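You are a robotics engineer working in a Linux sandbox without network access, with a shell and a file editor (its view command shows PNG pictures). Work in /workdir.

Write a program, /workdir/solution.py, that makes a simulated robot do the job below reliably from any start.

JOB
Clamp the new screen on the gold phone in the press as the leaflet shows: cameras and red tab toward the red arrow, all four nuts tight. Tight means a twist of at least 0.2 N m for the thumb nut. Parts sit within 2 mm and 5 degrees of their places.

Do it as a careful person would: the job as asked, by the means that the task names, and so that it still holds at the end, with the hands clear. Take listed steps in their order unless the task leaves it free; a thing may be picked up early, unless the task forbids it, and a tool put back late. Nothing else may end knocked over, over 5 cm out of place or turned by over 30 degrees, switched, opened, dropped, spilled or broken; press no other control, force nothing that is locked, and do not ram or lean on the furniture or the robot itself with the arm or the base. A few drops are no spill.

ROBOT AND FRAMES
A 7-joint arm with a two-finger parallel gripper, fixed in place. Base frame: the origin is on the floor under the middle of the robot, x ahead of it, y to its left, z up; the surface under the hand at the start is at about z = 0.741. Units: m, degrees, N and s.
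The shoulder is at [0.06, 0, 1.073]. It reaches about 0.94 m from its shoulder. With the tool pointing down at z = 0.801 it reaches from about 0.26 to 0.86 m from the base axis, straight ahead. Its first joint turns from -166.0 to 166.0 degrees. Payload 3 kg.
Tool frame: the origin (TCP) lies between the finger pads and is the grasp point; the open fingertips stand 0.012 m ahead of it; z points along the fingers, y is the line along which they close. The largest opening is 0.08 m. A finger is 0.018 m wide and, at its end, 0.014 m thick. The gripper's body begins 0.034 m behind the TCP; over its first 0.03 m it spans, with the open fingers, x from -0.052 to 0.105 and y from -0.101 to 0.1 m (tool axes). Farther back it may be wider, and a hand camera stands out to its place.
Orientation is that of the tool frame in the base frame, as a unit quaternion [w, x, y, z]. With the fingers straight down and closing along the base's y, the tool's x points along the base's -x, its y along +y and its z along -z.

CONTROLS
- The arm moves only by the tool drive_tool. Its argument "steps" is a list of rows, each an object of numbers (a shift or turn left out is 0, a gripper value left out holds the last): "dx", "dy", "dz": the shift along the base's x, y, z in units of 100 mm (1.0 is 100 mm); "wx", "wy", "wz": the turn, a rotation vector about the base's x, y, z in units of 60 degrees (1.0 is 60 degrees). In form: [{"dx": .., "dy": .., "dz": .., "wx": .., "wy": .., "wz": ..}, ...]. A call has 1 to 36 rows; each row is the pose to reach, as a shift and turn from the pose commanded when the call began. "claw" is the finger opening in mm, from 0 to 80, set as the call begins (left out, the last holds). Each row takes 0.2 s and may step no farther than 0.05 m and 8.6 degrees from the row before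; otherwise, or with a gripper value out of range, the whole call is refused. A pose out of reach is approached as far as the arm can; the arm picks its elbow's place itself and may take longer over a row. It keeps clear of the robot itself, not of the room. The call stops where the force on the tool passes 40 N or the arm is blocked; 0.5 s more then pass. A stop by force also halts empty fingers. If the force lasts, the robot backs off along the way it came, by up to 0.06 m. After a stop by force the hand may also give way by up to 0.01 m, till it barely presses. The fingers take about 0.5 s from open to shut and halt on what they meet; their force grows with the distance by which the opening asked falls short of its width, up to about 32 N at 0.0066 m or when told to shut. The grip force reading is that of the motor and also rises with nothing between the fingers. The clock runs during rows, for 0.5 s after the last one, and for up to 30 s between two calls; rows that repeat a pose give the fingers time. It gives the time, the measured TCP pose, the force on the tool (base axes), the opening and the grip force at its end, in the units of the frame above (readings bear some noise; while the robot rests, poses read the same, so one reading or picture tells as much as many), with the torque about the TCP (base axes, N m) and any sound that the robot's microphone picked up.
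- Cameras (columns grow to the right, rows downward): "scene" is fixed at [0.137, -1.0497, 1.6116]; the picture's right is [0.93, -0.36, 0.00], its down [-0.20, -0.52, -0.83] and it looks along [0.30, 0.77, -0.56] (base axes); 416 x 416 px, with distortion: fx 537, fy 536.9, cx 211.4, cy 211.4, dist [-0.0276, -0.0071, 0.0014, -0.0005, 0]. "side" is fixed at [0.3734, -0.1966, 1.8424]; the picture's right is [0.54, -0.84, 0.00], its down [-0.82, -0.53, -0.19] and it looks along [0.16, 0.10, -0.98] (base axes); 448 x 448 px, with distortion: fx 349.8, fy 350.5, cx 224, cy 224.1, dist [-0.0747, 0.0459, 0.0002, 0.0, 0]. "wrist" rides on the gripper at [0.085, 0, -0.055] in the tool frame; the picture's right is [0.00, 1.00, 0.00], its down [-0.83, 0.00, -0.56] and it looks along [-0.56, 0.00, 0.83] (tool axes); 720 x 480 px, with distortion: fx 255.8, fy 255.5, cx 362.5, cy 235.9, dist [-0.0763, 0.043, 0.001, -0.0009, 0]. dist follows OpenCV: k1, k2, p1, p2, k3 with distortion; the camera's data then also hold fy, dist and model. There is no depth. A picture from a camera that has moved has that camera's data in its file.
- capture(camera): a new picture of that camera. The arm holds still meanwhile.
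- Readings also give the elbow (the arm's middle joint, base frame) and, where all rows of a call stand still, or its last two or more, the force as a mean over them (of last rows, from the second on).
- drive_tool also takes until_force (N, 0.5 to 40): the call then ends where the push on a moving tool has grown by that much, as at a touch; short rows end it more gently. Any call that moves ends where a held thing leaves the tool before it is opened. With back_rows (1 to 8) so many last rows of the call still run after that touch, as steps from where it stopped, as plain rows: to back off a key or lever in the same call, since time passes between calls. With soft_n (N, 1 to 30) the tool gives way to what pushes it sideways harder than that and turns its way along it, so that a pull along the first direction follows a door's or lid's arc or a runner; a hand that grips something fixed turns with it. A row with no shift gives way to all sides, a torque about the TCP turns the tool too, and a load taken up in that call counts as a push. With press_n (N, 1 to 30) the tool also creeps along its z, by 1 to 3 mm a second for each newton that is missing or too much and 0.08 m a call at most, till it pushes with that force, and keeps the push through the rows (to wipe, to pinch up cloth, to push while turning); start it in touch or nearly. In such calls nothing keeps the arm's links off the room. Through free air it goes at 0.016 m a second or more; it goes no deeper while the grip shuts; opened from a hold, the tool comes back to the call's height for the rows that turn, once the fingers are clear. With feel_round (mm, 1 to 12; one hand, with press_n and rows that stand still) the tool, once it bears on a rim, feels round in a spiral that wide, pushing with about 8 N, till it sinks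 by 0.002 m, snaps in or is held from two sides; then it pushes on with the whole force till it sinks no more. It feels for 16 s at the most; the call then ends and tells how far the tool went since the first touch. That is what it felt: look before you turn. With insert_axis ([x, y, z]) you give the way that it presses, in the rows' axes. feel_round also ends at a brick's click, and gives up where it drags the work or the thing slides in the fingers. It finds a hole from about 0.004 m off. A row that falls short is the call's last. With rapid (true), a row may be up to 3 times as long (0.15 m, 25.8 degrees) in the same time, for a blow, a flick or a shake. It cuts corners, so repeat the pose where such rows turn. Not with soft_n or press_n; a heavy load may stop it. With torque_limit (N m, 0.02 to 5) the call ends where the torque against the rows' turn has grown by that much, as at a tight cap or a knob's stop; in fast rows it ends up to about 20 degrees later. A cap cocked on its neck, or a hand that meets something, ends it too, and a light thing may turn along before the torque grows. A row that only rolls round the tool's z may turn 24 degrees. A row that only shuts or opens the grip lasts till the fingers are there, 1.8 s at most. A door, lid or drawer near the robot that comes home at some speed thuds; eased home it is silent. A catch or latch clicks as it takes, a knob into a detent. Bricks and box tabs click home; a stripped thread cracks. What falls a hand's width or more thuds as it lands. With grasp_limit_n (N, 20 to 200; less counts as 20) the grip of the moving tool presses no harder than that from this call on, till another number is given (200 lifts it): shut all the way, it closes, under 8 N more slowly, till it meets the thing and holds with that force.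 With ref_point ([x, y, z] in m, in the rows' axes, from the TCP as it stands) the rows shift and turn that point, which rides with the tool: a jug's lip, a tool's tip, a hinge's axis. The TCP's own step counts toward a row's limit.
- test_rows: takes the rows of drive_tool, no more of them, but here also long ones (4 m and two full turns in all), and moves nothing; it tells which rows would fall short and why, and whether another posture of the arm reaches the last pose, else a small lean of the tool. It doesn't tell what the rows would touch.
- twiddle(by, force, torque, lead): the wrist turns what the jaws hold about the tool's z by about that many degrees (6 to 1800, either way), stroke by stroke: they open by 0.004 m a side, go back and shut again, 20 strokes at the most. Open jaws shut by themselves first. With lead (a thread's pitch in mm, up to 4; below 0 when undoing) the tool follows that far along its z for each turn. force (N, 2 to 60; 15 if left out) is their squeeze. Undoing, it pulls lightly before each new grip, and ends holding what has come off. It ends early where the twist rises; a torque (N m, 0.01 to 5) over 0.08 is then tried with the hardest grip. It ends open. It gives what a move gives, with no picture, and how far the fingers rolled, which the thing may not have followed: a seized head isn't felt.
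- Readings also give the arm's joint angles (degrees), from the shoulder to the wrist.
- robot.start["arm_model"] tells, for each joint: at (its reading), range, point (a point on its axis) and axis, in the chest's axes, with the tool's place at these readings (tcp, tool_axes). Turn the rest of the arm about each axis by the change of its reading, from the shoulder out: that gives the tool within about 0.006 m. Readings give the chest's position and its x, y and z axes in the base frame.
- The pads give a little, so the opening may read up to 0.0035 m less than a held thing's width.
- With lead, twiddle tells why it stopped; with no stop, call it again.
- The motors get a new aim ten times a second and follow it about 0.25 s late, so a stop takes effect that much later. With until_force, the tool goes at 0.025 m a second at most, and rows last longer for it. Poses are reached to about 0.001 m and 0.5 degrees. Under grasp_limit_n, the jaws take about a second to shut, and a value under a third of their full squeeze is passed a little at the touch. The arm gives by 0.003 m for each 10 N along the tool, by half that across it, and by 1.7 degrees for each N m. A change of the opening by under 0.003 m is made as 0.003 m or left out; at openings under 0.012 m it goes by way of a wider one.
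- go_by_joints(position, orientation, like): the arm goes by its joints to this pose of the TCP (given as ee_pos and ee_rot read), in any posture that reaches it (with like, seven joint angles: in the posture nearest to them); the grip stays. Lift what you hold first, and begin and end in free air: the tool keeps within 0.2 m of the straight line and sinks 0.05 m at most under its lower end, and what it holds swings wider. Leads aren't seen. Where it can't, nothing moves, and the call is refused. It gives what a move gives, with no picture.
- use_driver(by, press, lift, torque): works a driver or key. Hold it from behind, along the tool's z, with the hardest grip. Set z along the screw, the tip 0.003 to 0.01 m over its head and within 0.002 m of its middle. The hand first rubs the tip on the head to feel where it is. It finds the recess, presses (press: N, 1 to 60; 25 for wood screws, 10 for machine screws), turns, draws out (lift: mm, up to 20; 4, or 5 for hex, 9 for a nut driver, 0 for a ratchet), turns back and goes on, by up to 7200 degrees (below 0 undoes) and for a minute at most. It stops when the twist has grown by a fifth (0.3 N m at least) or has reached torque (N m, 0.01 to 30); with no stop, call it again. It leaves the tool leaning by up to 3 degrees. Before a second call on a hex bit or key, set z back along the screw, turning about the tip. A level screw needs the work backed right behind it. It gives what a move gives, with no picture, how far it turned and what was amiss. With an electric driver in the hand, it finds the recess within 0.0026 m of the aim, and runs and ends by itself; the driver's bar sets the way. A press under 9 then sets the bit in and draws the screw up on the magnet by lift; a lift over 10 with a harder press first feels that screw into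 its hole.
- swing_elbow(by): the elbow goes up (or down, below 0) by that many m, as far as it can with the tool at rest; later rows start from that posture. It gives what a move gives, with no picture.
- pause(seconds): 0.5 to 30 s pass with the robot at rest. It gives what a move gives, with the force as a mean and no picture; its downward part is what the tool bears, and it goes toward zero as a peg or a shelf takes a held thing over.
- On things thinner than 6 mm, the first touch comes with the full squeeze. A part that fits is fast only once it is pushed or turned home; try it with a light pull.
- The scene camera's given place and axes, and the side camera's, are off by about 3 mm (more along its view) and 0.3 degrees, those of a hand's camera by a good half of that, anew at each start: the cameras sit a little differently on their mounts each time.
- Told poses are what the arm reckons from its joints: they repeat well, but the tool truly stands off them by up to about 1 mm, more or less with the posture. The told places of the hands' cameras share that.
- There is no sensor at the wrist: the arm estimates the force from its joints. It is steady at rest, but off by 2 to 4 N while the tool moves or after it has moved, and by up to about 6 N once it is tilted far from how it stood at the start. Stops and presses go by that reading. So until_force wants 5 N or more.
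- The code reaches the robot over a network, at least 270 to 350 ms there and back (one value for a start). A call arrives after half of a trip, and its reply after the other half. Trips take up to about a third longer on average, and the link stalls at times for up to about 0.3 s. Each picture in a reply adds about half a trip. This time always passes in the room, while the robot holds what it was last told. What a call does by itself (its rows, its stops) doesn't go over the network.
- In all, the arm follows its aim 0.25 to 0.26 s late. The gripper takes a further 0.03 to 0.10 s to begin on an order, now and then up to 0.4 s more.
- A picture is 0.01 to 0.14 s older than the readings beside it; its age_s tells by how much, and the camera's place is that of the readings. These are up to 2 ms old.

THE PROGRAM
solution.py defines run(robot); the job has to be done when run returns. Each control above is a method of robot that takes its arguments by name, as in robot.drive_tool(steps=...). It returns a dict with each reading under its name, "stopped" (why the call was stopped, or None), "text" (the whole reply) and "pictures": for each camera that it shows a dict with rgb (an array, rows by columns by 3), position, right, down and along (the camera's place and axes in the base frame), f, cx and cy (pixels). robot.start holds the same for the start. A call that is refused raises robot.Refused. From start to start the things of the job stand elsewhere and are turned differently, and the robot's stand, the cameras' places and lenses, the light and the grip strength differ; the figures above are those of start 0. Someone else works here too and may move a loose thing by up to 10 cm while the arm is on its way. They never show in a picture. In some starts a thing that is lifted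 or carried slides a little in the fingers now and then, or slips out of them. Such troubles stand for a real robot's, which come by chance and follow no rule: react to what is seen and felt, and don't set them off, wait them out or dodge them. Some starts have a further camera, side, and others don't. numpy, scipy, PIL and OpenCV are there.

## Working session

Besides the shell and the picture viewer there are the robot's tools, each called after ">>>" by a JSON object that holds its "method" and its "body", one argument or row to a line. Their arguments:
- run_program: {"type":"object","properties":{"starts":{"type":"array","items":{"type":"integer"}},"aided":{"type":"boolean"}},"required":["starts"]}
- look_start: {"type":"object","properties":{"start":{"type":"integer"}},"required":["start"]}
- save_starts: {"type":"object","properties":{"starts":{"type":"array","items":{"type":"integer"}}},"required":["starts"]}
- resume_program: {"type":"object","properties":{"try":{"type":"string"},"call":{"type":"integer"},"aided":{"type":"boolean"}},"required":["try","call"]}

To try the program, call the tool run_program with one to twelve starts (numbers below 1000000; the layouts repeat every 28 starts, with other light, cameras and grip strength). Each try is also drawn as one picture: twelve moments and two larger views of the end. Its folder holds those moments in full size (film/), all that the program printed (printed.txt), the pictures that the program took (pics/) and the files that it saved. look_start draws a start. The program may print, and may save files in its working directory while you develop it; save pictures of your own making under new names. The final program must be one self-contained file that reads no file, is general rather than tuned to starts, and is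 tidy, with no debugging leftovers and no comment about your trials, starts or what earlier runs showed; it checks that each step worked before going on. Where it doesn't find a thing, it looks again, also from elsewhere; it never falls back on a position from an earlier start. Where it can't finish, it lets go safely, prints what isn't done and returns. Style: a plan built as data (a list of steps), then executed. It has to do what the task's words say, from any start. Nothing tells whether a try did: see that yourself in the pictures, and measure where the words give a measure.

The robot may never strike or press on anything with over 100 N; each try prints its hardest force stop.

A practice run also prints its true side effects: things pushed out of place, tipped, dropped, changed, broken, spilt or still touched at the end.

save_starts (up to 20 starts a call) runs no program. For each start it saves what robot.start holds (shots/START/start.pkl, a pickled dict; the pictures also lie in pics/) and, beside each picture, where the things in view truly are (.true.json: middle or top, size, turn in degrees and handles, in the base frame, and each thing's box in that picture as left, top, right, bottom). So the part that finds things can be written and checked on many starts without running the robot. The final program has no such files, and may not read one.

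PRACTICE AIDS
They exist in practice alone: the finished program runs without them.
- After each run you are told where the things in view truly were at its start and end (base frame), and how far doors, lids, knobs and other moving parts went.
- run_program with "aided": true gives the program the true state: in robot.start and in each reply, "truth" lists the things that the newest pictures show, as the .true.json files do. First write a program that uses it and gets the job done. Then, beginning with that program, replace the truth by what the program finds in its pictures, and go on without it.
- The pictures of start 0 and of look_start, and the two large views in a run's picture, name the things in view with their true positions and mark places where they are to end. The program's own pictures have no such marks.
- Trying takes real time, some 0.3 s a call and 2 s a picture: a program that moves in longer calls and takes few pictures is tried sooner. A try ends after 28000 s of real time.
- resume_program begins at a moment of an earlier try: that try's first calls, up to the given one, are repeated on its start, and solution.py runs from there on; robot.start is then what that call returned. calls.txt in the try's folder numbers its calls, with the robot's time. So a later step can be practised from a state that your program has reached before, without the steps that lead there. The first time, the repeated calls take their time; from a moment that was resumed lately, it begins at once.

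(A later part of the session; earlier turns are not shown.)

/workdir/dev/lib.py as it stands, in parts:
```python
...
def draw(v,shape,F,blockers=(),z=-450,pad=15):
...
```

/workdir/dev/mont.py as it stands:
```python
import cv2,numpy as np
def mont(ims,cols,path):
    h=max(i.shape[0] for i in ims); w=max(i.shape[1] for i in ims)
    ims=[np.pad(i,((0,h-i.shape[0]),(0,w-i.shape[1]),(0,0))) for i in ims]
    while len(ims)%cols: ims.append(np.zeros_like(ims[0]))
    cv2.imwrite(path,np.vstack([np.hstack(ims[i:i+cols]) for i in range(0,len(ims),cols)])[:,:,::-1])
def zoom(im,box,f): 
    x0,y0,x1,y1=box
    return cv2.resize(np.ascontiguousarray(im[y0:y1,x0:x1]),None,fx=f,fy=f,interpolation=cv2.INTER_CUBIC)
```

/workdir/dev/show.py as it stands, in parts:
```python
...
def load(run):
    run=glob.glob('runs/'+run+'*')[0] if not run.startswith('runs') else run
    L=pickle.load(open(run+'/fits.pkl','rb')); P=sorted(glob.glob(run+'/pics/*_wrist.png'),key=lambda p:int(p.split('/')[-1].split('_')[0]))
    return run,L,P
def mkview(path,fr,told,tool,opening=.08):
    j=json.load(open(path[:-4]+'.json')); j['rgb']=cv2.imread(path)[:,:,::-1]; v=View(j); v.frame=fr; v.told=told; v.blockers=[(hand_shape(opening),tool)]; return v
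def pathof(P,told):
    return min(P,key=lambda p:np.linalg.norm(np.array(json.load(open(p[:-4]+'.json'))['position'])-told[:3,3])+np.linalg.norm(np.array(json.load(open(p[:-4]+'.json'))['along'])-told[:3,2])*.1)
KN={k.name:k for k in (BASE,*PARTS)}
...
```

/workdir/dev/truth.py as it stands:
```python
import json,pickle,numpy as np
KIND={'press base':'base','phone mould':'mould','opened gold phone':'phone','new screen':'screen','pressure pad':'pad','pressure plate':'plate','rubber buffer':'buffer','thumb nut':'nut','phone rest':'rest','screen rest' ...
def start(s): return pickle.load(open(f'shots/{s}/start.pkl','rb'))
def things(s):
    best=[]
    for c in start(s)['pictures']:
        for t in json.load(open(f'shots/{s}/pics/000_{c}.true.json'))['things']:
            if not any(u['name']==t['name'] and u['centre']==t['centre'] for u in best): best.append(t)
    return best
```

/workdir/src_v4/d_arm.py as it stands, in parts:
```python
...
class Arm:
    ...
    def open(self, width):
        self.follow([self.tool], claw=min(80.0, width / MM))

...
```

```bash
cd /workdir && cat src/f_job.py
```

```text
# ---------------------------------------------------------------------------------------------
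# Taking parts and laying them down
# ---------------------------------------------------------------------------------------------

LEANS = (-46, 30)           # how far the hand can lean with only its fingertips near the table


class Handler(Bench):

    def pose_over(self, part):
        """A tool pose from which to look at a part that cannot be gripped as it lies."""
        place, relief, points = part.kind.middle(part.frame), self.relief(), hand_points(0.04)
        tools = [hand(apply(level(place, heading), (-back, 0, rise)), heading, lean)
                 for rise in (0.05, 0.075, 0.1) for back in (0, 0.06, 0.12)
                 for heading in range(0, 360, 30) for lean in (0, 20)]
        cost, tool = cheapest((strain(tool, points, relief)
                               + 60 * np.linalg.norm(tool[:3, 3] - place), tool) for tool in tools)
        if cost == np.inf:
            raise Trouble(f"the {part.kind.name} is out of reach")
        return tool

    def inspect(self, part):
        """Measure a part's pose from close by, and follow it up if it lies otherwise than known."""
        kind = part.kind
        for _ in range(3):
            options = grasps(kind, part.frame, self.relief(part))
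            if options:
                tool = shifted(options[0].frame @ options[0].grip, 0.045 * UP)
                opening = options[0].width + FINGER_GAP
            else:
                tool, opening = self.pose_over(part), 0.04
            views = [self.look_beside(tool, opening)]
            self.travel(tool)
            views.append(self.look())
            expected, part.frame = part.frame, self.measure(part, views)
            if np.linalg.norm(kind.middle(part.frame) - kind.middle(expected)) < 0.015:
                return self.note_rest(part)
        raise Trouble(f"the {kind.name} does not stay where it is")

    def measure(self, part, views):
        """The pose of a part in close views."""
        kind, others = part.kind, self.things(part)
        first = best_fit(views, kind.shape, part.frame, leeway(kind, 3, 1.5, 4, 2), others,
                         kind.usual_share - 0.05)
        fits = [first] if first.share > 0.6 else []
        if first.share < 0.78 or not marked(views, kind, first.frame):
            fits += find(views, kind, [kind.bottom(part.frame)], others,
                         lambda frame: gap_between(frame, part.frame) < 0.12, fallen=True)
        fits = [result for result in fits if result.suits(kind) and marked(views, kind, result.frame)]
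        if not fits:
            raise Trouble(f"the {kind.name} is not where it was")
        frame = max(fits, key=lambda result: result.share).frame
        if tilt_of(frame) > LEVEL:
            return frame
        frame = levelled(frame, kind.patch[2] * MM)
        if 0 < frame[2, 3] - self.table < 3 * MM:
            frame = fit(views, kind.shape, level([*frame[:2, 3], self.table], yaw_of(frame)),
                        leeway(kind, 2, 0.05, 0.02, 1), others, (4, 3, 2)).frame
        return frame

    def take(self, part, grasp):
        arm, kind, goal = self.arm, part.kind, grasp.frame @ grasp.grip
        self.travel(shifted(goal, 0.03 * UP), grasp.width + FINGER_GAP)
        if arm.creep(goal, 9, 3 * MM) and arm.tool[2, 3] > goal[2, 3] + 3 * MM:
            raise Trouble(f"the hand met something on its way down to the {kind.name}")
        arm.shut(kind.force)
        frame = inverse(arm.tool) @ grasp.frame
        self.loose.remove(part)
        self.held = Part(kind, shifted(frame, (0, -(frame @ grasp.grip)[1, 3], 0)))
        self.held_width, self.taken_from = grasp.width, arm.tool.copy()
        self.check_hold()
        arm.lift(0.025, 0.01)

    def measure_held(self, doubtful=False):
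        """Take a picture and correct the pose of the held part from it.

        One picture hardly tells how far off a small part is, so its height in the fingers
        stands unless the picture or a touch speaks against it.
        """
        view, kind = self.arm.look(), self.held.kind
        guess, enough = self.arm.tool @ self.held.frame, kind.usual_share - 0.05
        result = best_fit([view], kind.shape, guess, [4, 2, 3, 1, 4, 1 if kind.period else 0.01],
                          self.press(), enough)
        if not kind.period and not doubtful:
            steady = best_fit([view], kind.shape, guess, [2, 0.2, 0.1, 0.1, 1, 0.01],
                              self.press(), enough)
            result = steady if steady.share > result.share - 0.07 else result
        if not result.suits(kind):
            raise Trouble(f"the {kind.name} does not sit right in the fingers")
        self.held.frame = inverse(self.arm.tool) @ result.frame
        view.blockers.append((kind.shape, result.frame))
        return view

    def let_go(self):
        """Open the fingers and draw them up. Returns the part, which is loose again."""
        part = Part(self.held.kind, self.arm.tool @ self.held.frame)
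        self.arm.open(self.held_width + FINGER_GAP)
        self.held = None
        self.loose.append(part)
        self.arm.lift(0.05, 0.015)
        return part

    def lay_down(self, tool):
        """Lower the held part until it touches, which it should near this tool pose, and let go."""
        self.travel(shifted(tool, 0.02 * UP))
        if not self.arm.creep(shifted(tool, -0.008 * UP), 7):
            raise Trouble(f"there is nothing to bear the {self.held.kind.name}")
        self.check_hold()
        return self.let_go()

    def free_spot(self, kind, grips, width, also=()):
        """A free place in easy reach to lay a part down, with room for these grips."""
        relief = Relief(self.things() + list(also), self.table - 4 * MM)
        outline = shape_points(kind.shape)
        outline = outline[outline[:, 2] == outline[:, 2].min()] * (1, 1, 0)
        outline = np.vstack([outline, outline + 0.02 * unit(outline + 1e-9) * (1, 1, 0)])
        places = [polar(azimuth(self.base[:3, 3]) + turn, distance, self.table)
                  for turn in range(-40, 41, 2) for distance in np.arange(0.39, 0.72, 0.015)]
        remoteness = 8 * np.linalg.norm(places - self.base[:3, 3], axis=1)
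        least, best = np.inf, None
        for index in np.argsort(remoteness):
            place = places[index]
            if remoteness[index] + len(grips) > least:
                break
            if not self.near_ground(place, 0.05):
                continue
            frames = [level(place, azimuth(place) + heading) for heading in range(0, 360, 30)]
            frames = [frame for frame in frames if relief.room(apply(frame, outline)) == 16]
            cost, frame = easiest(frames, grips, width, relief)
            if cost + remoteness[index] < least and any(grasp.plain and grasp.cost < 3
                                                        for grasp in grasps(kind, frame, relief)):
                least, best = cost + remoteness[index], frame
        if best is None:
            raise Trouble(f"there is no free place for the {kind.name}")
        return best

    def move_aside(self, part, grasp, also):
        frame = self.free_spot(part.kind, [grasp.grip], grasp.width, also)
        self.take(part, grasp)
        part = self.lay_down(frame @ inverse(self.held.frame))
        part.frame = level([*part.frame[:2, 3], self.table], yaw_of(part.frame))

    def tipping_grips(self, part):
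        """The ways to take a fallen round part, as (cost, tool pose, lean to lay it down with).

        A grip along its axis cannot tip it up, but gets it away from what it has rolled against.
        """
        kind, tilt, relief = part.kind, tilt_of(part.frame), self.relief(part)
        _, _, height, _, width = kind.grips[0]
        place = [*kind.middle(part.frame)[:2], self.table + (height - 0.5) * MM]
        toward = np.degrees(np.arctan2(part.frame[1, 2], part.frame[0, 2]))
        step = 30 if tilt > 180 - TIPPED else 180 if kind is BUFFER else 360
        ways = [(turn + 90 - 90 * side, first, np.clip(first + side * tilt, *LEANS))
                for turn in range(0, 360, step) for side in (1, -1)
                for first in np.linspace(*LEANS, 6)]
        ways += [(turn, lean, lean) for turn in (90, 270) for lean in (-24, 0, 24)]
        points, options = hand_points(width * MM + FINGER_GAP), []
        for (turn, first, last), (x, *_) in itertools.product(ways, kind.grips):
            tool = hand(apply(level(place, toward + turn), (x * MM, 0, 0)), toward + turn, first)
            cost = strain(tool, points, relief) + abs(x) - abs(last - first) / 4
            options.append((cost, tool, last))
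        return [option for option in options if option[0] < np.inf]

    def tip_up(self, part, tool, lean, also):
        """Take a fallen round part with the hand leaning one way; lay it down leaning the other."""
        kind, grip = part.kind, inverse(part.frame) @ tool
        place = kind.grips[0][2] * MM * UP
        width = np.ptp(apply(inverse(grip), np.vstack(kind.shape.corners))[:, 1])
        spot = self.free_spot(kind, [hand(place, 0, end) for end in LEANS], width, also)
        self.take(part, Grasp(0, part.frame, grip, width, False))
        tool = spot @ hand(place, 0, lean)
        tool = shifted(tool, max(0, self.table - kind.bottom(tool @ self.held.frame)) * UP)
        self.travel(shifted(tool, 0.02 * UP))
        self.arm.creep(tool, 7)
        self.let_go()

    def slides(self, part, flat):
        """The (effort, shift) slides off what a part leans on and into nothing else, in order."""
        outline = apply(flat, shape_points(part.kind.shape))
        things = self.things(part)
        apart = [thing for thing in things if Relief([thing], 0, ()).height(outline).max() == 0]
        relief, others = Relief(things, 0, (3,)), Relief(apart, 0, ())
        options = []
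        for heading in range(0, 360, 10):
            way = (flat @ level((0, 0, 0), heading))[:3, 0]
            downhill = way @ part.frame[:3, 2]
            for length in np.arange(0.005, 0.16, 0.005) if downhill > -0.03 else ():
                if (others.height(outline + length * way).any()
                        or not self.near_ground(flat[:3, 3] + length * way, 0.11)):
                    break
                if length > 0.02 and not relief.height(outline + length * way, 3).any():
                    options.append((length - 0.1 * downhill, length * way))
        return sorted(options, key=lambda option: option[0])

    def pressing_pose(self, part, shift, relief):
        """Where to press the shut fingers on a part to give it this shift, as (cost, tool pose)."""
        kind, options = part.kind, [(np.inf, None)]
        top = Relief([(kind.shape, part.frame)], 0)
        for ahead in (0.012, 0.03, 0.045) if kind.period else (0,):
            tip = kind.middle(part.frame) + ahead * unit(shift)
            if ahead < 0.02 or top.height(tip + 0.01 * unit(shift)):
                tip[2] = top.height(tip, 6)
                for lean in (0, -32, 30):
                    tools = [hand(tip, heading, lean) @ pose((0, 0, -12 * MM))
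                             for heading in range(0, 360, 30)]
                    tools = [tool for tool in tools
                             if strain(shifted(tool, shift), hand_points(0), relief) < np.inf]
                    cost, tool = easiest(tools, [np.eye(4)], 0, relief)
                    options.append((cost + abs(lean) / 10 + 100 * (tip[2] - self.table), tool))
        return cheapest(options)

    def drag_free(self, part):
        """Slide a part that leans, is shut in or lies too far off into the open."""
        kind, relief, options = part.kind, self.relief(part), [(np.inf, None, None)]
        flat = level([*part.frame[:2, 3], self.table], yaw_of(part.frame))
        for effort, shift in self.slides(part, flat)[::2]:
            if 80 * effort > cheapest(options)[0] - 3:
                break
            found = grasps(kind, shifted(flat, shift), relief)
            if found:
                cost, tool = self.pressing_pose(part, shift, relief)
                options.append((80 * effort + found[0].cost + cost, tool, shift))
        cost, tool, shift = cheapest(options)
        if cost == np.inf:
            raise Trouble(f"the hand cannot get at the {kind.name}")
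        self.travel(shifted(tool, 0.02 * UP), 0)
        if not self.arm.creep(shifted(tool, -0.01 * UP), 6):
            raise Trouble(f"the fingers do not find the {kind.name}")
        self.arm.drag(shift, press_n=14 if kind is PLATE else 8, insert_axis=[0, 0, -1])
        self.arm.lift(0.05, 0.015)
        part.frame = shifted(flat, shift)

    def within_grasp(self, part):
        """Whether the fingers can take a round part, standing or fallen."""
        if tilt_of(part.frame) > TIPPED:
            return bool(self.tipping_grips(part))
        return bool(grasps(part.kind, part.frame, self.relief(part)))

    def rearrange(self, part, also=()):
        """Bring a part nearer to lying flat in the open, clear of the things given."""
        options = grasps(part.kind, part.frame, self.relief(part))
        tipping = self.tipping_grips(part) if part.kind.tilts and not options else []
        if options:
            self.move_aside(part, options[0], also)
        elif tipping and tilt_of(part.frame) > TIPPED:
            self.tip_up(part, *cheapest(tipping)[1:], also)
        else:
            self.drag_free(part)

    def best_grasp(self, part, seats):
        """The best grasp that takes the part straight to one of the seats, as (cost, grasp)."""
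        relief = self.relief(part)
        found = grasps(part.kind, part.frame, relief)
        options = [(grasp.cost + easiest(seats, [grasp.grip], grasp.width, relief)[0], grasp)
                   for grasp in found[:40] if grasp.plain]
        return cheapest(options + [(100 if found else 200, None)])

    def fetch(self, kind, post):
        """Take a part of this kind in a grip with which it can go into the press."""
        seats = [self.base @ seat_of(kind, post) @ turn for turn in kind.turns]
        for _ in range(6):
            parts = [part for part in self.loose if part.kind is kind]
            if not parts:
                raise Trouble(f"the {kind.name} is nowhere to be seen")
            part = min(parts, key=lambda part: self.best_grasp(part, seats)[0])
            self.inspect(part)
            _, grasp = self.best_grasp(part, seats)
            if grasp:
                return self.take(part, grasp)
            self.rearrange(part)
        raise Trouble(f"the {kind.name} cannot be taken so that it goes into the press")
```

```bash
cd /workdir && cat src/g_job.py src/z_plan.py; cat dev/cont.sh; cat dev/t21.py
```

```text
# ---------------------------------------------------------------------------------------------
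# The job
# ---------------------------------------------------------------------------------------------

POST_TOP = 77 * MM
POST_REACH = 0.786          # how far from the shoulder a nut can be turned with an upright hand
POST_ROOM = 0.05            # what a post needs in front of the leaflet for the hand to swing round
POST_OPENING = 0.026
SNUG = 70.4 * MM            # the height of a nut that is about to meet its buffer
PITCH = 1 * MM
STROKE = 180
NUT_OPENING = NUT.grips[0][4] * MM + FINGER_GAP
TIGHT = 0.23                # the twist that proves 0.2 N m in spite of the noise in its reading
WRENCH = 0.42               # the twist up to which the nuts are turned
NEAR_HOME = 0.04            # how far from its first place the press may stay


class Job(Handler):

    # Making room -----------------------------------------------------------------------------

    def posts(self, base):
        return apply(base, np.c_[POSTS * MM, np.zeros(4)])

    def shortfall(self, base):
        """How much nearer the base has to come for the hand to work at all four posts."""
        return max(max(radius(post) - POST_REACH, apply(inverse(self.foot), post)[1] + POST_ROOM)
                   for post in self.posts(base))

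    def wanted_base(self):
        inward = -level((0, 0, 0), azimuth(self.base[:3, 3]))[:3, 0]
        shortfall = self.shortfall(self.base)
        return shifted(self.base, inward * (shortfall + 4 * MM) * (shortfall > 0))

    def clear_round_press(self):
        """Move the small parts that are in the way of the press, or that it would shut in."""
        base = self.wanted_base()
        press = [(BASE.shape, base), (PLATE.shape, base @ seat_of(PLATE))]
        press += [(NUT.shape, base @ seat_of(NUT, post)) for post in range(4)]
        footprint = Relief(press + self.press(), self.table)

        def grasp_cost(part, things):
            found = grasps(part.kind, part.frame, Relief(things, self.table - 4 * MM))
            return found[0].cost if found else 20

        def in_the_way(part):
            around = self.fixtures() + [(other.kind.shape, other.frame) for other in self.loose
                                        if other is not part and not other.kind.period]
            return (footprint.height(part.kind.middle(part.frame), 16) > self.table + MM
                    or grasp_cost(part, around + press) > max(5.5, grasp_cost(part, around) + 1))

        for part in [part for part in self.loose if not part.kind.period and in_the_way(part)]:
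            if self.within_grasp(part):
                self.inspect(part)
                self.rearrange(part, press)

    def slide_press(self, tool, opening, shift):
        """Grip the press at this tool pose, slide it, and see where it has come to stand."""
        arm = self.arm
        self.travel(shifted(tool, 0.045 * UP), opening)
        if arm.creep(tool, 9):
            raise Trouble("the hand met something on its way down to the press")
        arm.shut(FIRM)
        arm.drag(shift)
        self.base = shifted(self.base, (arm.tool - tool)[:3, 3] * (1, 1, 0))
        arm.open(opening)
        arm.lift(0.05)
        self.remeasure_base()

    def draw_press_near(self):
        """Draw the base by its posts, each along its diagonal so that the base does not turn."""
        wanted, footprint = self.wanted_base(), shape_points(BASE.shape)
        large = [(part.kind.shape, part.frame) for part in self.loose if part.kind.period]
        others = Relief(large + self.fixtures(), self.table - 4 * MM)
        for _ in range(8):
            options = []
            for post, length in itertools.product(self.posts(self.base), range(6, 31, 3)):
                pull = unit(post - self.base[:3, 3]) * length * MM
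                moved = shifted(self.base, pull)
                if others.room(apply(moved, footprint)):
                    left = max(self.shortfall(moved) + 2 * MM, 0) + 0.2 * gap_between(moved, wanted)
                    options.append((left, post, pull))
            if self.shortfall(self.base) <= 0 or not options:
                break
            _, post, pull = cheapest(options)
            heading, relief = np.degrees(np.arctan2(pull[1], pull[0])), self.relief()
            tools = [(strain(tool, hand_points(POST_OPENING), relief) + 3 * (turn % 180 == 0), tool)
                     for turn in (90, -90, 0, 180)
                     for tool in [hand(post + 0.055 * UP, heading + turn)]]
            self.slide_press(cheapest(tools)[1], POST_OPENING, pull)
        if self.shortfall(self.base) > 8 * MM:
            raise Trouble("the base cannot be drawn within reach")

    def slide_press_back(self):
        """If the press was drawn far, push it back by the plate's handle, with a finger's face."""
        for _ in range(4):
            shift = (self.home - self.base)[:3, 3] * (1, 1, 0)
            if np.linalg.norm(shift) < NEAR_HOME:
                return
            shift -= 0.7 * NEAR_HOME * unit(shift)
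            around, options = Relief(self.fixtures(), self.table), []
            for grasp in grasps(PLATE, self.base @ self.fitted[PLATE, None], self.relief()):
                tool, opening = grasp.frame @ grasp.grip, grasp.width + FINGER_GAP
                cost = grasp.cost + strain(shifted(tool, shift), hand_points(opening), around)
                options.append((cost - 8 * abs(tool[:3, 1] @ unit(shift)), tool, opening))
            cost, tool, opening = cheapest(options + [(np.inf, None, None)])
            if cost == np.inf:
                break
            self.slide_press(tool, opening, shift)
        raise Trouble("the press cannot be pushed back")

    def remeasure_base(self):
        angle, distance = azimuth(self.base[:3, 3]), min(radius(self.base[:3, 3]) - 0.02, 0.72)
        self.measure_base([self.look_from(angle, distance, 0.16, turn) for turn in (0, 80)], 6, 4)

    # Building the stack ----------------------------------------------------------------------

    def offset(self, frame, seat):
        """How far a part is beside its seat and over it, and how far it is turned or tilted."""
        local = inverse(self.base @ seat) @ frame
        return np.hypot(*local[:2, 3]), local[2, 3], max(tilt_of(local), abs(yaw_of(local)))

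    def lower_onto(self, kind, post):
        """Line the held part up over its seat and let it down. Returns that seat."""
        arm = self.arm
        seats = [self.base @ seat_of(kind, post) @ turn for turn in kind.turns]
        if kind is NUT:
            seats = [seat for seat in seats if twist(seat @ inverse(self.held.frame)) > 70]
        _, seat = easiest(seats, [inverse(self.held.frame)], self.held_width, self.relief())
        seat = inverse(self.base) @ seat

        def tool(height):
            return shifted(self.base @ seat @ inverse(self.held.frame), height * UP)

        self.travel(tool(POST_TOP + 0.018 - kind.seat * MM))
        for attempt in range(3):
            self.measure_base([self.measure_held(doubtful=attempt > 0)])
            arm.move(tool((kind.hover + 6) * MM), 0.012)
            self.measure_base([self.measure_held()])
            arm.move(tool(kind.hover * MM))
            arm.creep(tool(-8 * MM), 7)
            if arm.tool[2, 3] - tool(0)[2, 3] > kind.fall * MM and kind in (MOULD, PLATE, BUFFER):
                arm.feel_in(9)
            self.check_hold()
            if kind.period:
                self.measure_held()
            beside, over, _ = self.offset(arm.tool @ self.held.frame, seat)
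            if beside < 2 * MM and over < kind.fall * MM:
                return seat
            arm.move(tool((kind.hover + 10) * MM), 0.01)
        raise Trouble(f"the {kind.name} does not go onto its seat")

    def accept(self, part, post):
        """Count a part as fitted if it sits in its place. Returns whether it does."""
        kind = part.kind
        seat = min((seat_of(kind, post) @ turn for turn in kind.turns),
                   key=lambda seat: self.offset(part.frame, seat)[2])
        beside, over, turned = self.offset(part.frame, seat)
        if kind is NUT:
            seat, over = shifted(seat, min(over, 0) * UP), max(over, 0)
        if beside > 1.7 * MM or abs(over) > 2.5 * MM or turned > (3 if kind.period else 9):
            return False
        self.loose.remove(part)
        self.fitted[kind, post] = seat
        return True

    def is_in(self, kind, post):
        """Whether a part sits in this place, after a close look at any that seems to."""
        place = self.base @ seat_of(kind, post)
        for part in [part for part in self.loose if part.kind is kind]:
            if gap_between(part.frame, place) < 8 * MM and (kind, post) not in self.fitted:
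                self.inspect(part)
                self.accept(part, post)
        return (kind, post) in self.fitted

    def put_in(self, kind, post=None):
        if self.is_in(kind, post):
            return
        self.fetch(kind, post)
        seat = self.lower_onto(kind, post)
        part, views = self.let_go(), [self.look()]
        result = best_fit(views, kind.shape, self.base @ seat, leeway(kind, 2, 2, 0.5, 1),
                          self.things(part), kind.usual_share - 0.05)
        if result.suits(kind) and marked(views, kind, result.frame):
            part.frame = result.frame
            if self.accept(part, post):
                return
        part.frame = self.base @ seat
        if not self.is_in(kind, post):
            raise Trouble(f"the {kind.name} does not sit in its place")

    # The nuts --------------------------------------------------------------------------------

    def start_nut(self, post):
        """Set a nut on its post and, without letting go, turn it until the thread has it."""
        arm = self.arm
        self.fetch(NUT, post)
        arm.shut(FIRM)
        seat = self.lower_onto(NUT, post)
        axis, angles = self.base @ seat, np.linspace(0, -twist(arm.tool) - 110, 34)
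        turns = [level(angle / 360 * PITCH * UP, angle) for angle in angles]
        tools = [axis @ turn @ inverse(axis) @ arm.tool for turn in turns]
        arm.follow(tools[1:18])
        arm.follow(tools[18:])
        if not (arm.tug() and self.holds()):
            raise Trouble("the thread does not take the nut")
        self.fitted[NUT, post], self.held = seat @ turns[-1], None
        arm.open(NUT_OPENING)
        arm.lift(0.025, 0.0125)

    def nut_grip(self, post):
        """The tool pose in which a stroke on a nut begins."""
        place = apply(self.base @ self.fitted[NUT, post], NUT.grips[0][2] * MM * UP)
        return hand(place, azimuth(place) + MIDDLE_TWIST + 85)

    def measure_nut(self, post):
        """Go over the nut on a post. Returns its height."""
        self.travel(shifted(self.nut_grip(post), 0.028 * UP), NUT_OPENING)
        views, seat = [self.look()], self.fitted.pop((NUT, post))
        result = best_fit(views, NUT.shape, self.base @ seat, leeway(NUT, 0.5, 2, 0.1, 0),
                          self.things(), NUT.usual_share)
        beside, over, _ = self.offset(result.frame, seat)
        if not result.suits(NUT) or beside > 2 * MM:
            raise Trouble("the nut is not on its post")
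        self.fitted[NUT, post] = shifted(seat, over * UP)
        return seat[2, 3] + over

    def reach_nut(self, post):
        self.arm.move(shifted(self.nut_grip(post), 0.014 * UP))
        if self.arm.creep(self.nut_grip(post), 9, 3 * MM):
            raise Trouble("the hand met something on its way down to a nut")

    def screw_on(self, post):
        """Start a nut on its post and run it down to just over its buffer."""
        arm, lead = self.arm, PITCH * STROKE / 360
        if not self.is_in(NUT, post):
            self.start_nut(post)
        for _ in range(4):
            height = min(self.measure_nut(post), NUT.seat * MM)
            if height < SNUG + PITCH:
                return
            self.reach_nut(post)
            strokes = int((height - SNUG) / lead)
            for _ in range(strokes):
                arm.roll(STROKE, sink=lead, claw=0, grasp_limit_n=FIRM)
                arm.roll(-STROKE, claw=NUT_OPENING / MM)
            self.fitted[NUT, post] = shifted(self.fitted[NUT, post], -strokes * lead * UP)
            arm.lift(0.028, 0.014)
        raise Trouble("the nut does not go down its thread")

    def turn_hard(self, post):
        """Give a nut one stroke. Returns whether it was tight before that."""
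        arm, grip = self.arm, {"claw": 0, "grasp_limit_n": FIRM}
        self.measure_nut(post)
        self.reach_nut(post)
        was_tight = arm.roll(70, step=4, torque_limit=TIGHT, **grip)
        arm.open(NUT_OPENING)
        arm.roll(STROKE - 70, step=8, torque_limit=WRENCH, **grip)
        arm.open(NUT_OPENING)
        arm.lift(0.028, 0.014)
        return was_tight

    def tighten(self):
        """Go over the nuts crosswise until, in two rounds, all four were tight already."""
        for post in range(4):
            if (NUT, post) not in self.fitted:
                self.screw_on(post)
        proofs = 0
        for _ in range(14):
            self.remeasure_base()
            proofs += all([self.turn_hard(post) for post in range(4)])
            if proofs == 2:
                return
        raise Trouble("the nuts do not become tight")

    # Getting clear ---------------------------------------------------------------------------

    def withdraw(self):
        """Put back whatever the hand holds, and draw the hand up."""
        if self.holds():
            self.lay_down(self.taken_from)
        self.held = None
        self.arm.open(self.arm.opening + FINGER_GAP)
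        self.arm.lift(np.clip(self.table + 0.2 - self.arm.tool[2, 3], 0, 0.1))

    def recover(self):
        """Get the hand empty and clear, and look at everything again."""
        self.withdraw()
        if self.leaflet is not None:
            try:
                self.remeasure_base()
            except Trouble:
                self.find_base()
                self.remeasure_base()
            self.find_parts()
        elif self.base is not None:
            self.find_base()


PLAN = [
    ("find the press base", Job.find_base),
    ("measure the base and the camera", Job.calibrate),
    ("find the leaflet", Job.find_leaflet),
    ("find the parts", Job.find_parts),
    ("clear the room round the press", Job.clear_round_press),
    ("bring the press within reach", Job.draw_press_near),
    ("set the mould on the two pins", Job.put_in, MOULD),
    ("lay the phone in the mould, cameras toward the arrow", Job.put_in, PHONE),
    ("lay the screen on the phone, red tab toward the arrow", Job.put_in, SCREEN),
    ("lay the pad on the screen", Job.put_in, PAD),
    ("slide the plate onto the four posts", Job.put_in, PLATE),
    *[(f"put a buffer on post {post + 1}", Job.put_in, BUFFER, post) for post in range(4)],
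    *[(f"screw a nut onto post {post + 1}", Job.screw_on, post) for post in range(4)],
    ("tighten the four nuts crosswise", Job.tighten),
    ("put the press back near its first place", Job.slide_press_back),
    ("take the hand away", Job.withdraw),
]
ATTEMPTS = 5


def run(robot):
    job = Job(robot)
    for number, (title, action, *arguments) in enumerate(PLAN):
        for attempt in range(ATTEMPTS):
            try:
                if attempt:
                    job.recover()
                action(job, *arguments)
                break
            except (Trouble, robot.Refused) as trouble:
                print(f"Trouble with the step '{title}': {trouble}.")
        else:
            with suppress(Trouble, robot.Refused):
                job.withdraw()
            print("Not done: " + "; ".join(step[0] for step in PLAN[number:]) + ".")
            return
    print("The screen is clamped on the phone, and all four nuts are tight.")
#!/bin/sh
# cont.sh run call first_step_index [extra files]: continue the plan from a logged state
python3 dev/restore.py $1 $2 > /tmp/rs.py
cat > /tmp/ct.py <<F

PLAN=PLAN[$3:]
_Job=Job
def _mk(robot):
    global Job
    Job=_Job; return restore(robot)
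Job=_mk
F
shift 3
./mk.sh dev/dbg.py /tmp/rs.py "$@" /tmp/ct.py
import pickle,sys,numpy as np,glob
for r in sys.argv[1:]:
    L=pickle.load(open(glob.glob('runs/'+r)[0]+'/fits.pkl','rb')); H={}
    for e in L:
        if e[0]!='measure_nut' or not e[6]: continue
        T=[t for t in e[6] if t['name']=='thumb nut' and np.linalg.norm(t['centre'][:2]-e[5][:2,3])<.01]
        if not T: continue
        k=next((k for k in H if np.linalg.norm(np.array(k)-e[5][:2,3])<.03),tuple(e[5][:2,3])); H.setdefault(k,[]).append((T[0]['yaw'],T[0]['foot_top_z'][0])); last=T[0]
    print(r)
    for k,v in H.items(): print('  ',[int((a[0]-b[0]+20)%360-20) for a,b in zip(v,v[1:])],v[-1][1])
print(last)
```

```bash
cd /workdir && ls runs | tail -12 && sed -n 1,75p runs/032_start135/debug.txt | cut -c1-150; python3 dev/show.py 032_start135 p23
```

```text
030_start126
031_start116
032_start124
032_start128
032_start130
032_start131
032_start133
032_start135
032_start136
032_start137
032_start138
032_start139
== #0 t0 cpu1 find the press base
== #2 t2 cpu1 measure the base and the camera
      #12 p6 calibrate 0.97 n1129 d[-0.2, 0.6, 0.2] r[-0.0, 0.0, 0.0]
== #12 t18 cpu1 find the leaflet
== #16 t24 cpu3 find the parts
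== #28 t42 cpu11 clear the room round the press
== #28 t42 cpu20 bring the press within reach
      #29 swing_elbow t61 z1001.4 F[0.4, 1.5, -0.3] op80.0 |   0 None [31.2, 7.3]
      #41 p16 measure_base 0.97 n458 d[0.2, 0.0, 0.0] r[-0.0, 0.0, 0.3]
    base [730.2, 36.3, 741.2] y-61.8 t0.0 short 0.6
      #42 swing_elbow t85 z901.3 F[1.4, 0.9, 0.7] op80.0 |   0 None [21.8, -70.4]
      #55 p18 measure_base 0.98 n459 d[-0.3, 0.4, -0.0] r[-0.0, 0.0, 0.3]
    base [728.0, 36.8, 741.2] y-61.5 t0.0 short -1.4
== #55 t109 cpu21 set the mould on the two pins
      #60 p20 measure 0.85 n607 d[1.1, 0.7, 0.7] r[-0.2, 0.0, -0.2]
    seen [790.8, 388.3, 741.3] y176.4 t0.0 [(0.742, 0)]
    took mould cost 4.6 grip [0.0, 0.0, 15.5] tilt 16 twist -77 r 0.827 op 43.5
      #68 p21 measure_held 0.62 n152 d[0.1, -0.0, 0.7] r[-0.1, 0.0, -0.2]
      #68 p21 measure_base 0.95 n63 d[-0.0, -0.2, 0.0] r[0.0, -0.0, 0.1]
      #70 p22 measure_held 0.59 n145 d[-0.2, -0.0, -0.2] r[0.0, -0.2, 0.0]
      #70 p22 measure_base 0.92 n60 d[-0.0, 0.1, 0.0] r[-0.0, -0.0, -0.0]
      #72 drive_tool t142 z772.2 F[1.1, 1.0, 1.2] op43.5 | stopped in row 13: the force on the tool changed by as much as was asked; t 
      #73 p23 measure_held 0.52 n127 d[0.1, -0.1, 0.1] r[0.2, 0.0, -0.0]
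Trouble with the step 'set the mould on the two pins': the mould does not sit right in the fingers.
      #75 swing_elbow t147 z852.8 F[0.6, 1.3, -1.3] op43.5 |   0 None [24.8, -117.4]
      #78 drive_tool t156 z757.3 F[0.3, 0.2, 0.6] op43.5 | stopped in row 13: the force on the tool changed by as much as was asked; t 
    laid [792.1, 388.7, 741.8] y-3.8 t0.3
      #86 p25 measure_base 0.96 n451 d[0.3, 0.2, 0.0] r[-0.0, 0.0, 0.0]
    base [728.2, 36.7, 741.2] y-61.5 t0.0 short -1.2
    parts [('phone', '[573.9, 253.6, 756.6] y-91.7 t0.4'), ('screen', '[750.8, 244.9, 756.4] y-93.7 t0.6'), ('nut', '[686.4, -281.4, 741.2] y96.8 t0.0
== #98 t187 cpu31 set the mould on the two pins
      #102 p33 measure 0.87 n628 d[-0.0, 0.4, 0.4] r[0.1, 0.1, -0.3]
    seen [792.1, 388.2, 741.3] y176.1 t0.0 [(0.742, 0)]
    took mould cost 4.7 grip [0.0, 0.0, 15.5] tilt 16 twist -77 r 0.828 op 43.5
      #110 p34 measure_held 0.66 n162 d[-0.5, -0.1, 0.6] r[-0.5, -0.2, 0.2]
      #110 p34 measure_base 0.94 n64 d[-0.5, -0.3, 0.0] r[0.0, -0.0, 0.0]
      #112 p35 measure_held 0.63 n154 d[-0.0, -0.0, 0.1] r[-0.0, -0.1, -0.1]
      #112 p35 measure_base 0.92 n55 d[0.0, 0.1, 0.0] r[-0.0, -0.0, -0.0]
      #114 drive_tool t224 z771.5 F[0.2, 1.5, -1.9] op43.5 | stopped in row 13: the force on the tool changed by as much as was asked; t 
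      #115 p36 measure_held 0.50 n122 d[0.2, 0.0, -0.0] r[0.6, -0.0, -0.1]
Trouble with the step 'set the mould on the two pins': the mould does not sit right in the fingers.
      #117 swing_elbow t230 z852.0 F[0.4, 2.8, -1.1] op43.5 |   0 None [12.7, -122.1]
      #120 drive_tool t239 z756.9 F[-0.5, 1.1, -0.3] op43.5 | stopped in row 13: the force on the tool changed by as much as was asked; t 
    laid [792.3, 388.3, 742.2] y-4.1 t0.4
      #128 p38 measure_base 0.96 n451 d[0.3, 0.1, 0.0] r[-0.0, 0.0, -0.1]
    base [728.1, 36.8, 741.2] y-61.5 t0.0 short -1.3
    parts [('mould', '[792.4, 388.7, 741.2] y176.0 t0.0'), ('phone', '[574.0, 254.0, 755.9] y-91.8 t1.0'), ('screen', '[751.3, 245.4, 755.6] y-93.6 t0
== #140 t270 cpu42 set the mould on the two pins
      #144 p46 measure 0.89 n638 d[0.2, 0.5, 0.8] r[-0.2, 0.1, -0.3]
    seen [792.2, 388.2, 741.3] y175.7 t0.0 [(0.742, 0)]
    took mould cost 4.7 grip [0.0, 0.0, 15.5] tilt 16 twist -77 r 0.829 op 43.5
      #152 p47 measure_held 0.65 n160 d[0.1, -0.0, 0.8] r[-0.6, -0.2, 0.0]
      #152 p47 measure_base 0.98 n64 d[-0.2, -0.3, 0.0] r[-0.0, 0.0, 0.1]
      #154 p48 measure_held 0.59 n144 d[-0.1, -0.0, 0.1] r[0.4, 0.1, 0.0]
      #154 p48 measure_base 0.92 n60 d[-0.0, 0.2, 0.0] r[-0.0, 0.0, -0.0]
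      #156 drive_tool t309 z772.2 F[0.1, 0.7, 0.2] op43.5 | stopped in row 12: the force on the tool changed by as much as was asked; t 
      #157 p49 measure_held 0.53 n129 d[0.1, -0.1, 0.0] r[0.2, -0.1, -0.1]
Trouble with the step 'set the mould on the two pins': the mould does not sit right in the fingers.
      #159 swing_elbow t313 z851.7 F[0.2, 1.4, -0.5] op43.5 |   0 None [11.2, -123.0]
      #162 drive_tool t323 z757.2 F[0.6, -0.4, -1.0] op43.5 | stopped in row 14: the force on the tool changed by as much as was asked; t 
    laid [792.7, 388.6, 741.9] y-4.2 t0.4
      #170 p51 measure_base 0.98 n458 d[0.2, 0.2, 0.0] r[-0.0, 0.0, -0.0]
    base [728.2, 36.9, 741.2] y-61.5 t0.0 short -1.2
    parts [('phone', '[573.9, 253.4, 756.5] y-91.8 t0.7'), ('screen', '[750.6, 244.8, 756.3] y-93.7 t0.5')]
== #182 t354 cpu51 set the mould on the two pins
      #186 p59 measure 0.87 n625 d[-0.3, -0.2, 0.6] r[0.1, 0.1, -0.5]
    seen [793.2, 388.4, 741.3] y175.5 t0.0 [(0.742, 0)]
    took mould cost 4.8 grip [0.0, 0.0, 15.5] tilt 16 twist -78 r 0.830 op 43.5
      #194 p60 measure_held 0.61 n150 d[-0.4, -0.0, 0.8] r[0.0, 0.1, 0.2]
      #194 p60 measure_base 0.99 n67 d[-0.1, -0.5, -0.0] r[-0.0, 0.0, 0.1]
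      #196 p61 measure_held 0.57 n139 d[-0.1, -0.0, -0.2] r[-0.0, -0.2, -0.0]
      #196 p61 measure_base 0.91 n58 d[-0.0, -0.0, 0.0] r[-0.0, -0.0, -0.2]
      #198 drive_tool t390 z771.4 F[0.6, 1.8, 0.4] op43.5 | stopped in row 12: the force on the tool changed by as much as was asked; t 
      #199 p62 measure_held 0.48 n116 d[0.2, -0.1, 0.1] r[-0.0, 0.0, -0.1]
Trouble with the step 'set the mould on the two pins': the mould does not sit right in the fingers.
```

View /workdir/view/a.png

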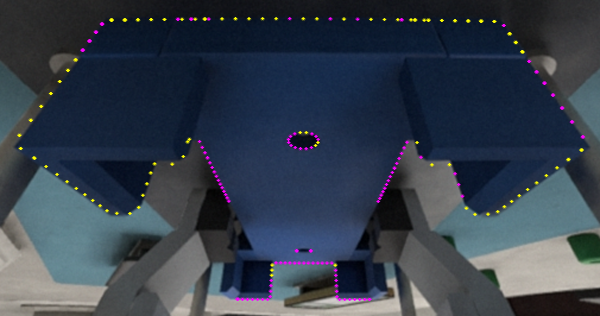

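```bash
cd /workdir && cat dev/show.py; cat dev/off.py | head -40; python3 - <<'E'
import glob,re,collections,numpy as np
D=collections.defaultdict(list)
for f in sorted(glob.glob('runs/02[5-9]*/debug.txt')+glob.glob('runs/03*/debug.txt')):
    step=''
    for l in open(f):
        if l.startswith('=='): step=' '.join(l.split()[4:7])
        m=re.match(r'\s+#\d+ p(\d+) (\w+) ([\d.]+) n(\d+)',l)
        if m: D[step,m[2]].append((float(m[3]),int(m[4]),f.split('/')[1],m[1]))
for k,v in sorted(D.items()):
    v.sort(); s=np.array([a[0] for a in v]); print(k,len(v),'p5 %.2f med %.2f'%(np.percentile(s,5),np.median(s)),[(a[0],a[1],a[2][:3]+a[2][9:],a[3]) for a in v[:3]])
E
```

```text
# usage: show.py run idx...   (idx: index in fits log, negative ok, or pN:who)
import sys; exec(open('dev/lib.py').read())
def load(run):
    run=glob.glob('runs/'+run+'*')[0] if not run.startswith('runs') else run
    L=pickle.load(open(run+'/fits.pkl','rb')); P=sorted(glob.glob(run+'/pics/*_wrist.png'),key=lambda p:int(p.split('/')[-1].split('_')[0]))
    return run,L,P
def mkview(path,fr,told,tool,opening=.08):
    j=json.load(open(path[:-4]+'.json')); j['rgb']=cv2.imread(path)[:,:,::-1]; v=View(j); v.frame=fr; v.told=told; v.blockers=[(hand_shape(opening),tool)]; return v
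def pathof(P,told):
    return min(P,key=lambda p:np.linalg.norm(np.array(json.load(open(p[:-4]+'.json'))['position'])-told[:3,3])+np.linalg.norm(np.array(json.load(open(p[:-4]+'.json'))['along'])-told[:3,2])*.1)
KN={k.name:k for k in (BASE,*PARTS)}
if __name__=='__main__':
    run,L,P=load(sys.argv[1]); ims=[]
    for a in sys.argv[2:]:
        full=a.endswith('f'); a=a.rstrip('f')
        es=[e for e in L if e[1]==int(a[1:])] if a[0]=='p' else [L[int(a)]]
        for who,n,vs,names,guess,res,truth in es:
            v=mkview(P[n] if len(vs)==1 else pathof(P,vs[-1][1]),*vs[-1][:3],*vs[-1][3:])
            if full: ims.append(v.image.astype(np.uint8)); break
            ims.append(draw(v,KN[names[0]].shape,res,z=-600))
    mont(ims,2 if len(ims)>1 else 1,'view/a.png')
exec(open('dev/show.py').read().split("if __name__")[0])
def picview(path,corr,mount,opening=.08):
    j=json.load(open(path[:-4]+'.json')); j['rgb']=cv2.imread(path)[:,:,::-1]; v=View(j); v.frame=v.told@corr; v.blockers=[(hand_shape(opening),v.told@inverse(mount))]; return v
def offline(run):
    run,L,P=load(run); e=L[-1]; corr=inverse(e[2][0][1])@e[2][0][0]; mount=inverse(e[2][0][2])@e[2][0][1]
    job=Job.__new__(Job); job.leaflet=None; job.loose=[]; job.rests=[]; job.fitted={}; job.held=None
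    job.base=[x for x in L if 'base' in x[0] or x[0]=='calibrate'][-1][5]
    job.ground=cv2.convexHull(np.float32([[400,-350],[800,-350],[800,350],[400,350]]))
    return job,L,lambda n:picview(P[n],corr,mount)
('bring the press', 'measure_base') 58 p5 0.94 med 0.97 [(0.9, 492, '032128', '26'), (0.92, 500, '032128', '22'), (0.94, 429, '032128', '20')]
('clear the room', 'measure') 8 p5 0.86 med 0.93 [(0.83, 166, '030126', '2'), (0.91, 169, '029115', '16'), (0.91, 170, '029126', '17')]
('clear the room', 'measure_base') 1 p5 0.97 med 0.97 [(0.97, 477, '029126', '19')]
('lay the pad', 'measure') 22 p5 0.81 med 0.99 [(0.66, 210, '029119', '34'), (0.81, 258, '032138', '38'), (0.85, 270, '030126', '28')]
('lay the pad', 'measure_base') 41 p5 0.77 med 0.91 [(0.71, 95, '029120', '61'), (0.73, 96, '029120', '43'), (0.77, 82, '032138', '39')]
('lay the pad', 'measure_held') 60 p5 0.77 med 0.80 [(0.75, 78, '029120', '63'), (0.76, 96, '032138', '40'), (0.76, 97, '032138', '39')]
('lay the pad', 'put_in') 20 p5 0.98 med 0.99 [(0.98, 148, '032130', '44'), (0.98, 149, '032131', '44'), (0.98, 154, '029120', '64')]
('lay the phone', 'measure') 21 p5 0.84 med 0.94 [(0.6, 352, '032137', '34'), (0.84, 494, '032137', '44'), (0.86, 504, '029120', '30')]
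('lay the phone', 'measure_base') 44 p5 0.75 med 0.95 [(0.68, 98, '032137', '46'), (0.74, 74, '032137', '45'), (0.75, 68, '030126', '17')]
('lay the phone', 'measure_held') 63 p5 0.85 med 0.91 [(0.84, 208, '029118', '37'), (0.84, 208, '030126', '19'), (0.85, 210, '032131', '31')]
('lay the phone', 'put_in') 19 p5 0.82 med 0.92 [(0.75, 198, '029120', '34'), (0.83, 220, '029119', '26'), (0.83, 221, '029125', '28')]
('lay the screen', 'measure') 19 p5 0.85 med 0.95 [(0.81, 272, '030126', '22'), (0.86, 289, '032131', '34'), (0.89, 298, '029118', '40')]
('lay the screen', 'measure_base') 38 p5 0.56 med 0.97 [(0.55, 66, '032139', '36'), (0.56, 38, '032139', '35'), (0.56, 67, '032137', '52')]
('lay the screen', 'measure_held') 57 p5 0.86 med 0.95 [(0.82, 106, '032128', '48'), (0.83, 104, '032133', '33'), (0.84, 105, '030126', '25')]
('lay the screen', 'put_in') 19 p5 0.83 med 0.88 [(0.78, 112, '029120', '40'), (0.84, 124, '032133', '34'), (0.85, 124, '032128', '49')]
('measure the base', 'calibrate') 20 p5 0.96 med 0.98 [(0.95, 989, '029118', '6'), (0.96, 1129, '029120', '6'), (0.96, 1217, '029117', '6')]
('put a buffer', 'measure') 86 p5 0.77 med 0.96 [(0.48, 88, '030126', '67'), (0.61, 114, '029120', '87'), (0.71, 133, '029120', '82')]
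('put a buffer', 'measure_base') 164 p5 0.78 med 0.86 [(0.75, 77, '029125', '50'), (0.75, 142, '029115', '55'), (0.75, 170, '030126', '56')]
('put a buffer', 'measure_held') 323 p5 0.70 med 0.86 [(0.41, 16, '029120', '78'), (0.49, 19, '029119', '57'), (0.53, 21, '029120', '88')]
('put a buffer', 'put_in') 80 p5 0.94 med 1.00 [(0.91, 84, '027100', '37'), (0.92, 73, '032124', '68'), (0.92, 73, '032139', '60')]
('put the press', 'measure_base') 6 p5 0.86 med 0.89 [(0.86, 423, '030126', '126'), (0.88, 459, '027100', '118'), (0.88, 467, '027100', '110')]
('screw a nut', 'measure') 104 p5 0.51 med 0.93 [(0.14, 25, '032139', '118'), (0.15, 26, '029115', '114'), (0.41, 69, '032139', '88')]
('screw a nut', 'measure_base') 261 p5 0.80 med 0.91 [(0.72, 181, '029120', '111'), (0.75, 158, '029120', '129'), (0.75, 196, '029120', '110')]
('screw a nut', 'measure_held') 495 p5 0.90 med 1.00 [(0.4, 21, '029119', '93'), (0.45, 23, '029120', '103'), (0.63, 34, '029115', '69')]
('screw a nut', 'measure_nut') 162 p5 0.85 med 0.98 [(0.81, 68, '030126', '75'), (0.81, 68, '030126', '76'), (0.81, 68, '032128', '114')]
('set the mould', 'measure') 33 p5 0.74 med 0.87 [(0.72, 512, '029120', '22'), (0.73, 497, '029118', '28'), (0.75, 448, '032133', '16')]
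('set the mould', 'measure_base') 57 p5 0.65 med 0.93 [(0.54, 37, '032137', '18'), (0.55, 37, '032137', '30'), (0.63, 84, '029120', '26')]
('set the mould', 'measure_held') 77 p5 0.53 med 0.65 [(0.48, 116, '032135', '62'), (0.5, 122, '032135', '36'), (0.5, 122, '032135', '75')]
('set the mould', 'put_in') 19 p5 0.78 med 0.86 [(0.75, 265, '029118', '32'), (0.78, 283, '029119', '20'), (0.8, 282, '029116', '20')]
('slide the plate', 'measure') 32 p5 0.35 med 0.94 [(0.31, 140, '027100', '4'), (0.34, 155, '027100', '8'), (0.35, 158, '027100', '12')]
('slide the plate', 'measure_base') 42 p5 0.71 med 0.95 [(0.7, 30, '029119', '42'), (0.71, 60, '030126', '36'), (0.71, 62, '030126', '35')]
('slide the plate', 'measure_held') 60 p5 0.83 med 0.90 [(0.82, 116, '032131', '47'), (0.83, 114, '029113', '45'), (0.83, 114, '029114', '44')]
('slide the plate', 'put_in') 20 p5 0.98 med 1.00 [(0.98, 119, '029116', '54'), (0.98, 121, '032128', '73'), (0.98, 126, '032138', '48')]
('tighten the four', 'measure_base') 118 p5 0.86 med 0.94 [(0.82, 419, '032130', '114'), (0.84, 473, '029120', '134'), (0.84, 478, '029119', '110')]
('tighten the four', 'measure_nut') 465 p5 0.85 med 0.98 [(0.75, 63, '029120', '136'), (0.77, 65, '029120', '142'), (0.79, 66, '029120', '160')]
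```

```bash
cd /workdir && cat dev/lib.py | head -40; grep -n "p35 \|p36 " runs/032_start139/debug.txt; grep -n "p18 \|p30 \|p34 \|p52 " runs/032_start137/debug.txt; python3 - <<'E'
exec(open('dev/show.py').read().split("if __name__")[0])
ims=[]
for r,n in (('032_start139',36),('032_start137',18),('032_start137',52),('032_start137',34)):
    run,L,P=load(r)
    for e in [e for e in L if e[1]==n and e[0] in('measure_base','measure')]:
        who,n,vs,names,guess,res,truth=e
        v=mkview(P[n] if len(vs)==1 else pathof(P,vs[-1][1]),*vs[-1][:3],*vs[-1][3:])
        h=[x for x in L if x[1]==n and x[0]=='measure_held']
        if h: v.blockers.append((KN[h[-1][3][0]].shape,h[-1][5]))
        ims.append(draw(v,KN[names[0]].shape,res,z=-600))
mont(ims,2,'view/a.png')
E
```

```text
import sys,pickle,glob,time; sys.path.insert(0,'dev')
from mont import *
from truth import *
for f in sorted(glob.glob('src/*.py')): exec(compile(open(f).read(),f,'exec'))
LOGS={int(p.split('start')[1].split('/')[0]):p for p in sorted(glob.glob('runs/01[01]_start*/log.pkl'))}
class Replay:
    def __init__(s,st): s.start=st
    def capture(s,**k): return s.next
def views_of(path):
    st,L=pickle.load(open(path,'rb')); R=Replay(st); a=Arm(R); V=[]
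    for n,r,o in L:
        a.note(r); R.next=o; v=a.look(); v.tag=n; v.reading=r; v.raw=o['pictures']['wrist']['position']; V.append(v)
    return a,V
def true_frames(s):
    return [(KIND[t['name']],level([*t['centre'][:2],t['foot_top_z'][0]],t['yaw'])) for t in things(s%28) if t['name'] in KIND]
def draw(v,shape,F,blockers=(),z=-450,pad=15):
    l,p,n,w=match_edges(v,shape,F,blockers,2); q=v.project(apply(F,l))
    x0,y0=np.maximum(q.min(0)-pad,0).astype(int); x1,y1=(q.max(0)+pad).astype(int)
    if z<0: z=-z/max(x1-x0,(y1-y0)*1.3)
    im=zoom(np.clip(v.image,0,255).astype(np.uint8),(x0,y0,x1,y1),z)
    for a,b,ww in zip(q,p,w):
        g=ww>0 and np.linalg.norm(a-b)<.8; a=((a-(x0,y0)+.5)*z-.5)
        cv2.circle(im,tuple((a*16).astype(int)),16,(255,0,255) if g else (255,255,0),-1,cv2.LINE_AA,4)
    return im
45:      #116 p35 measure_held 0.99 n137 d[-0.6, 0.0, -0.2] r[0.2, -0.1, 0.0]
46:      #116 p35 measure_base 0.56 n38 d[-0.1, -0.0, -0.0] r[0.0, 0.0, 0.1]
47:      #118 p36 measure_held 0.97 n134 d[-0.1, 0.0, -0.0] r[-0.1, 0.0, -0.0]
48:      #118 p36 measure_base 0.55 n66 d[-0.4, -0.1, -0.0] r[0.0, 0.0, 0.2]
15:      #44 p18 measure_held 0.75 n186 d[-0.0, 0.0, 0.0] r[0.2, -0.0, 0.0]
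16:      #44 p18 measure_base 0.54 n37 d[0.0, 0.3, -0.0] r[-0.0, -0.0, 0.1]
30:      #84 p30 measure_held 0.74 n184 d[0.0, -0.0, -0.0] r[0.2, 0.0, -0.0]
31:      #84 p30 measure_base 0.55 n37 d[0.5, 0.3, -0.0] r[0.0, -0.0, 0.1]
39:      #96 p34 measure 0.60 n352 d[0.9, -1.0, -0.1] r[-0.9, -0.5, 0.1]
65:      #151 p52 measure_held 1.00 n139 d[0.0, 0.0, -0.0] r[-0.0, 0.0, -0.0]
66:      #151 p52 measure_base 0.56 n67 d[0.2, 0.1, -0.0] r[0.0, -0.0, 0.1]
```

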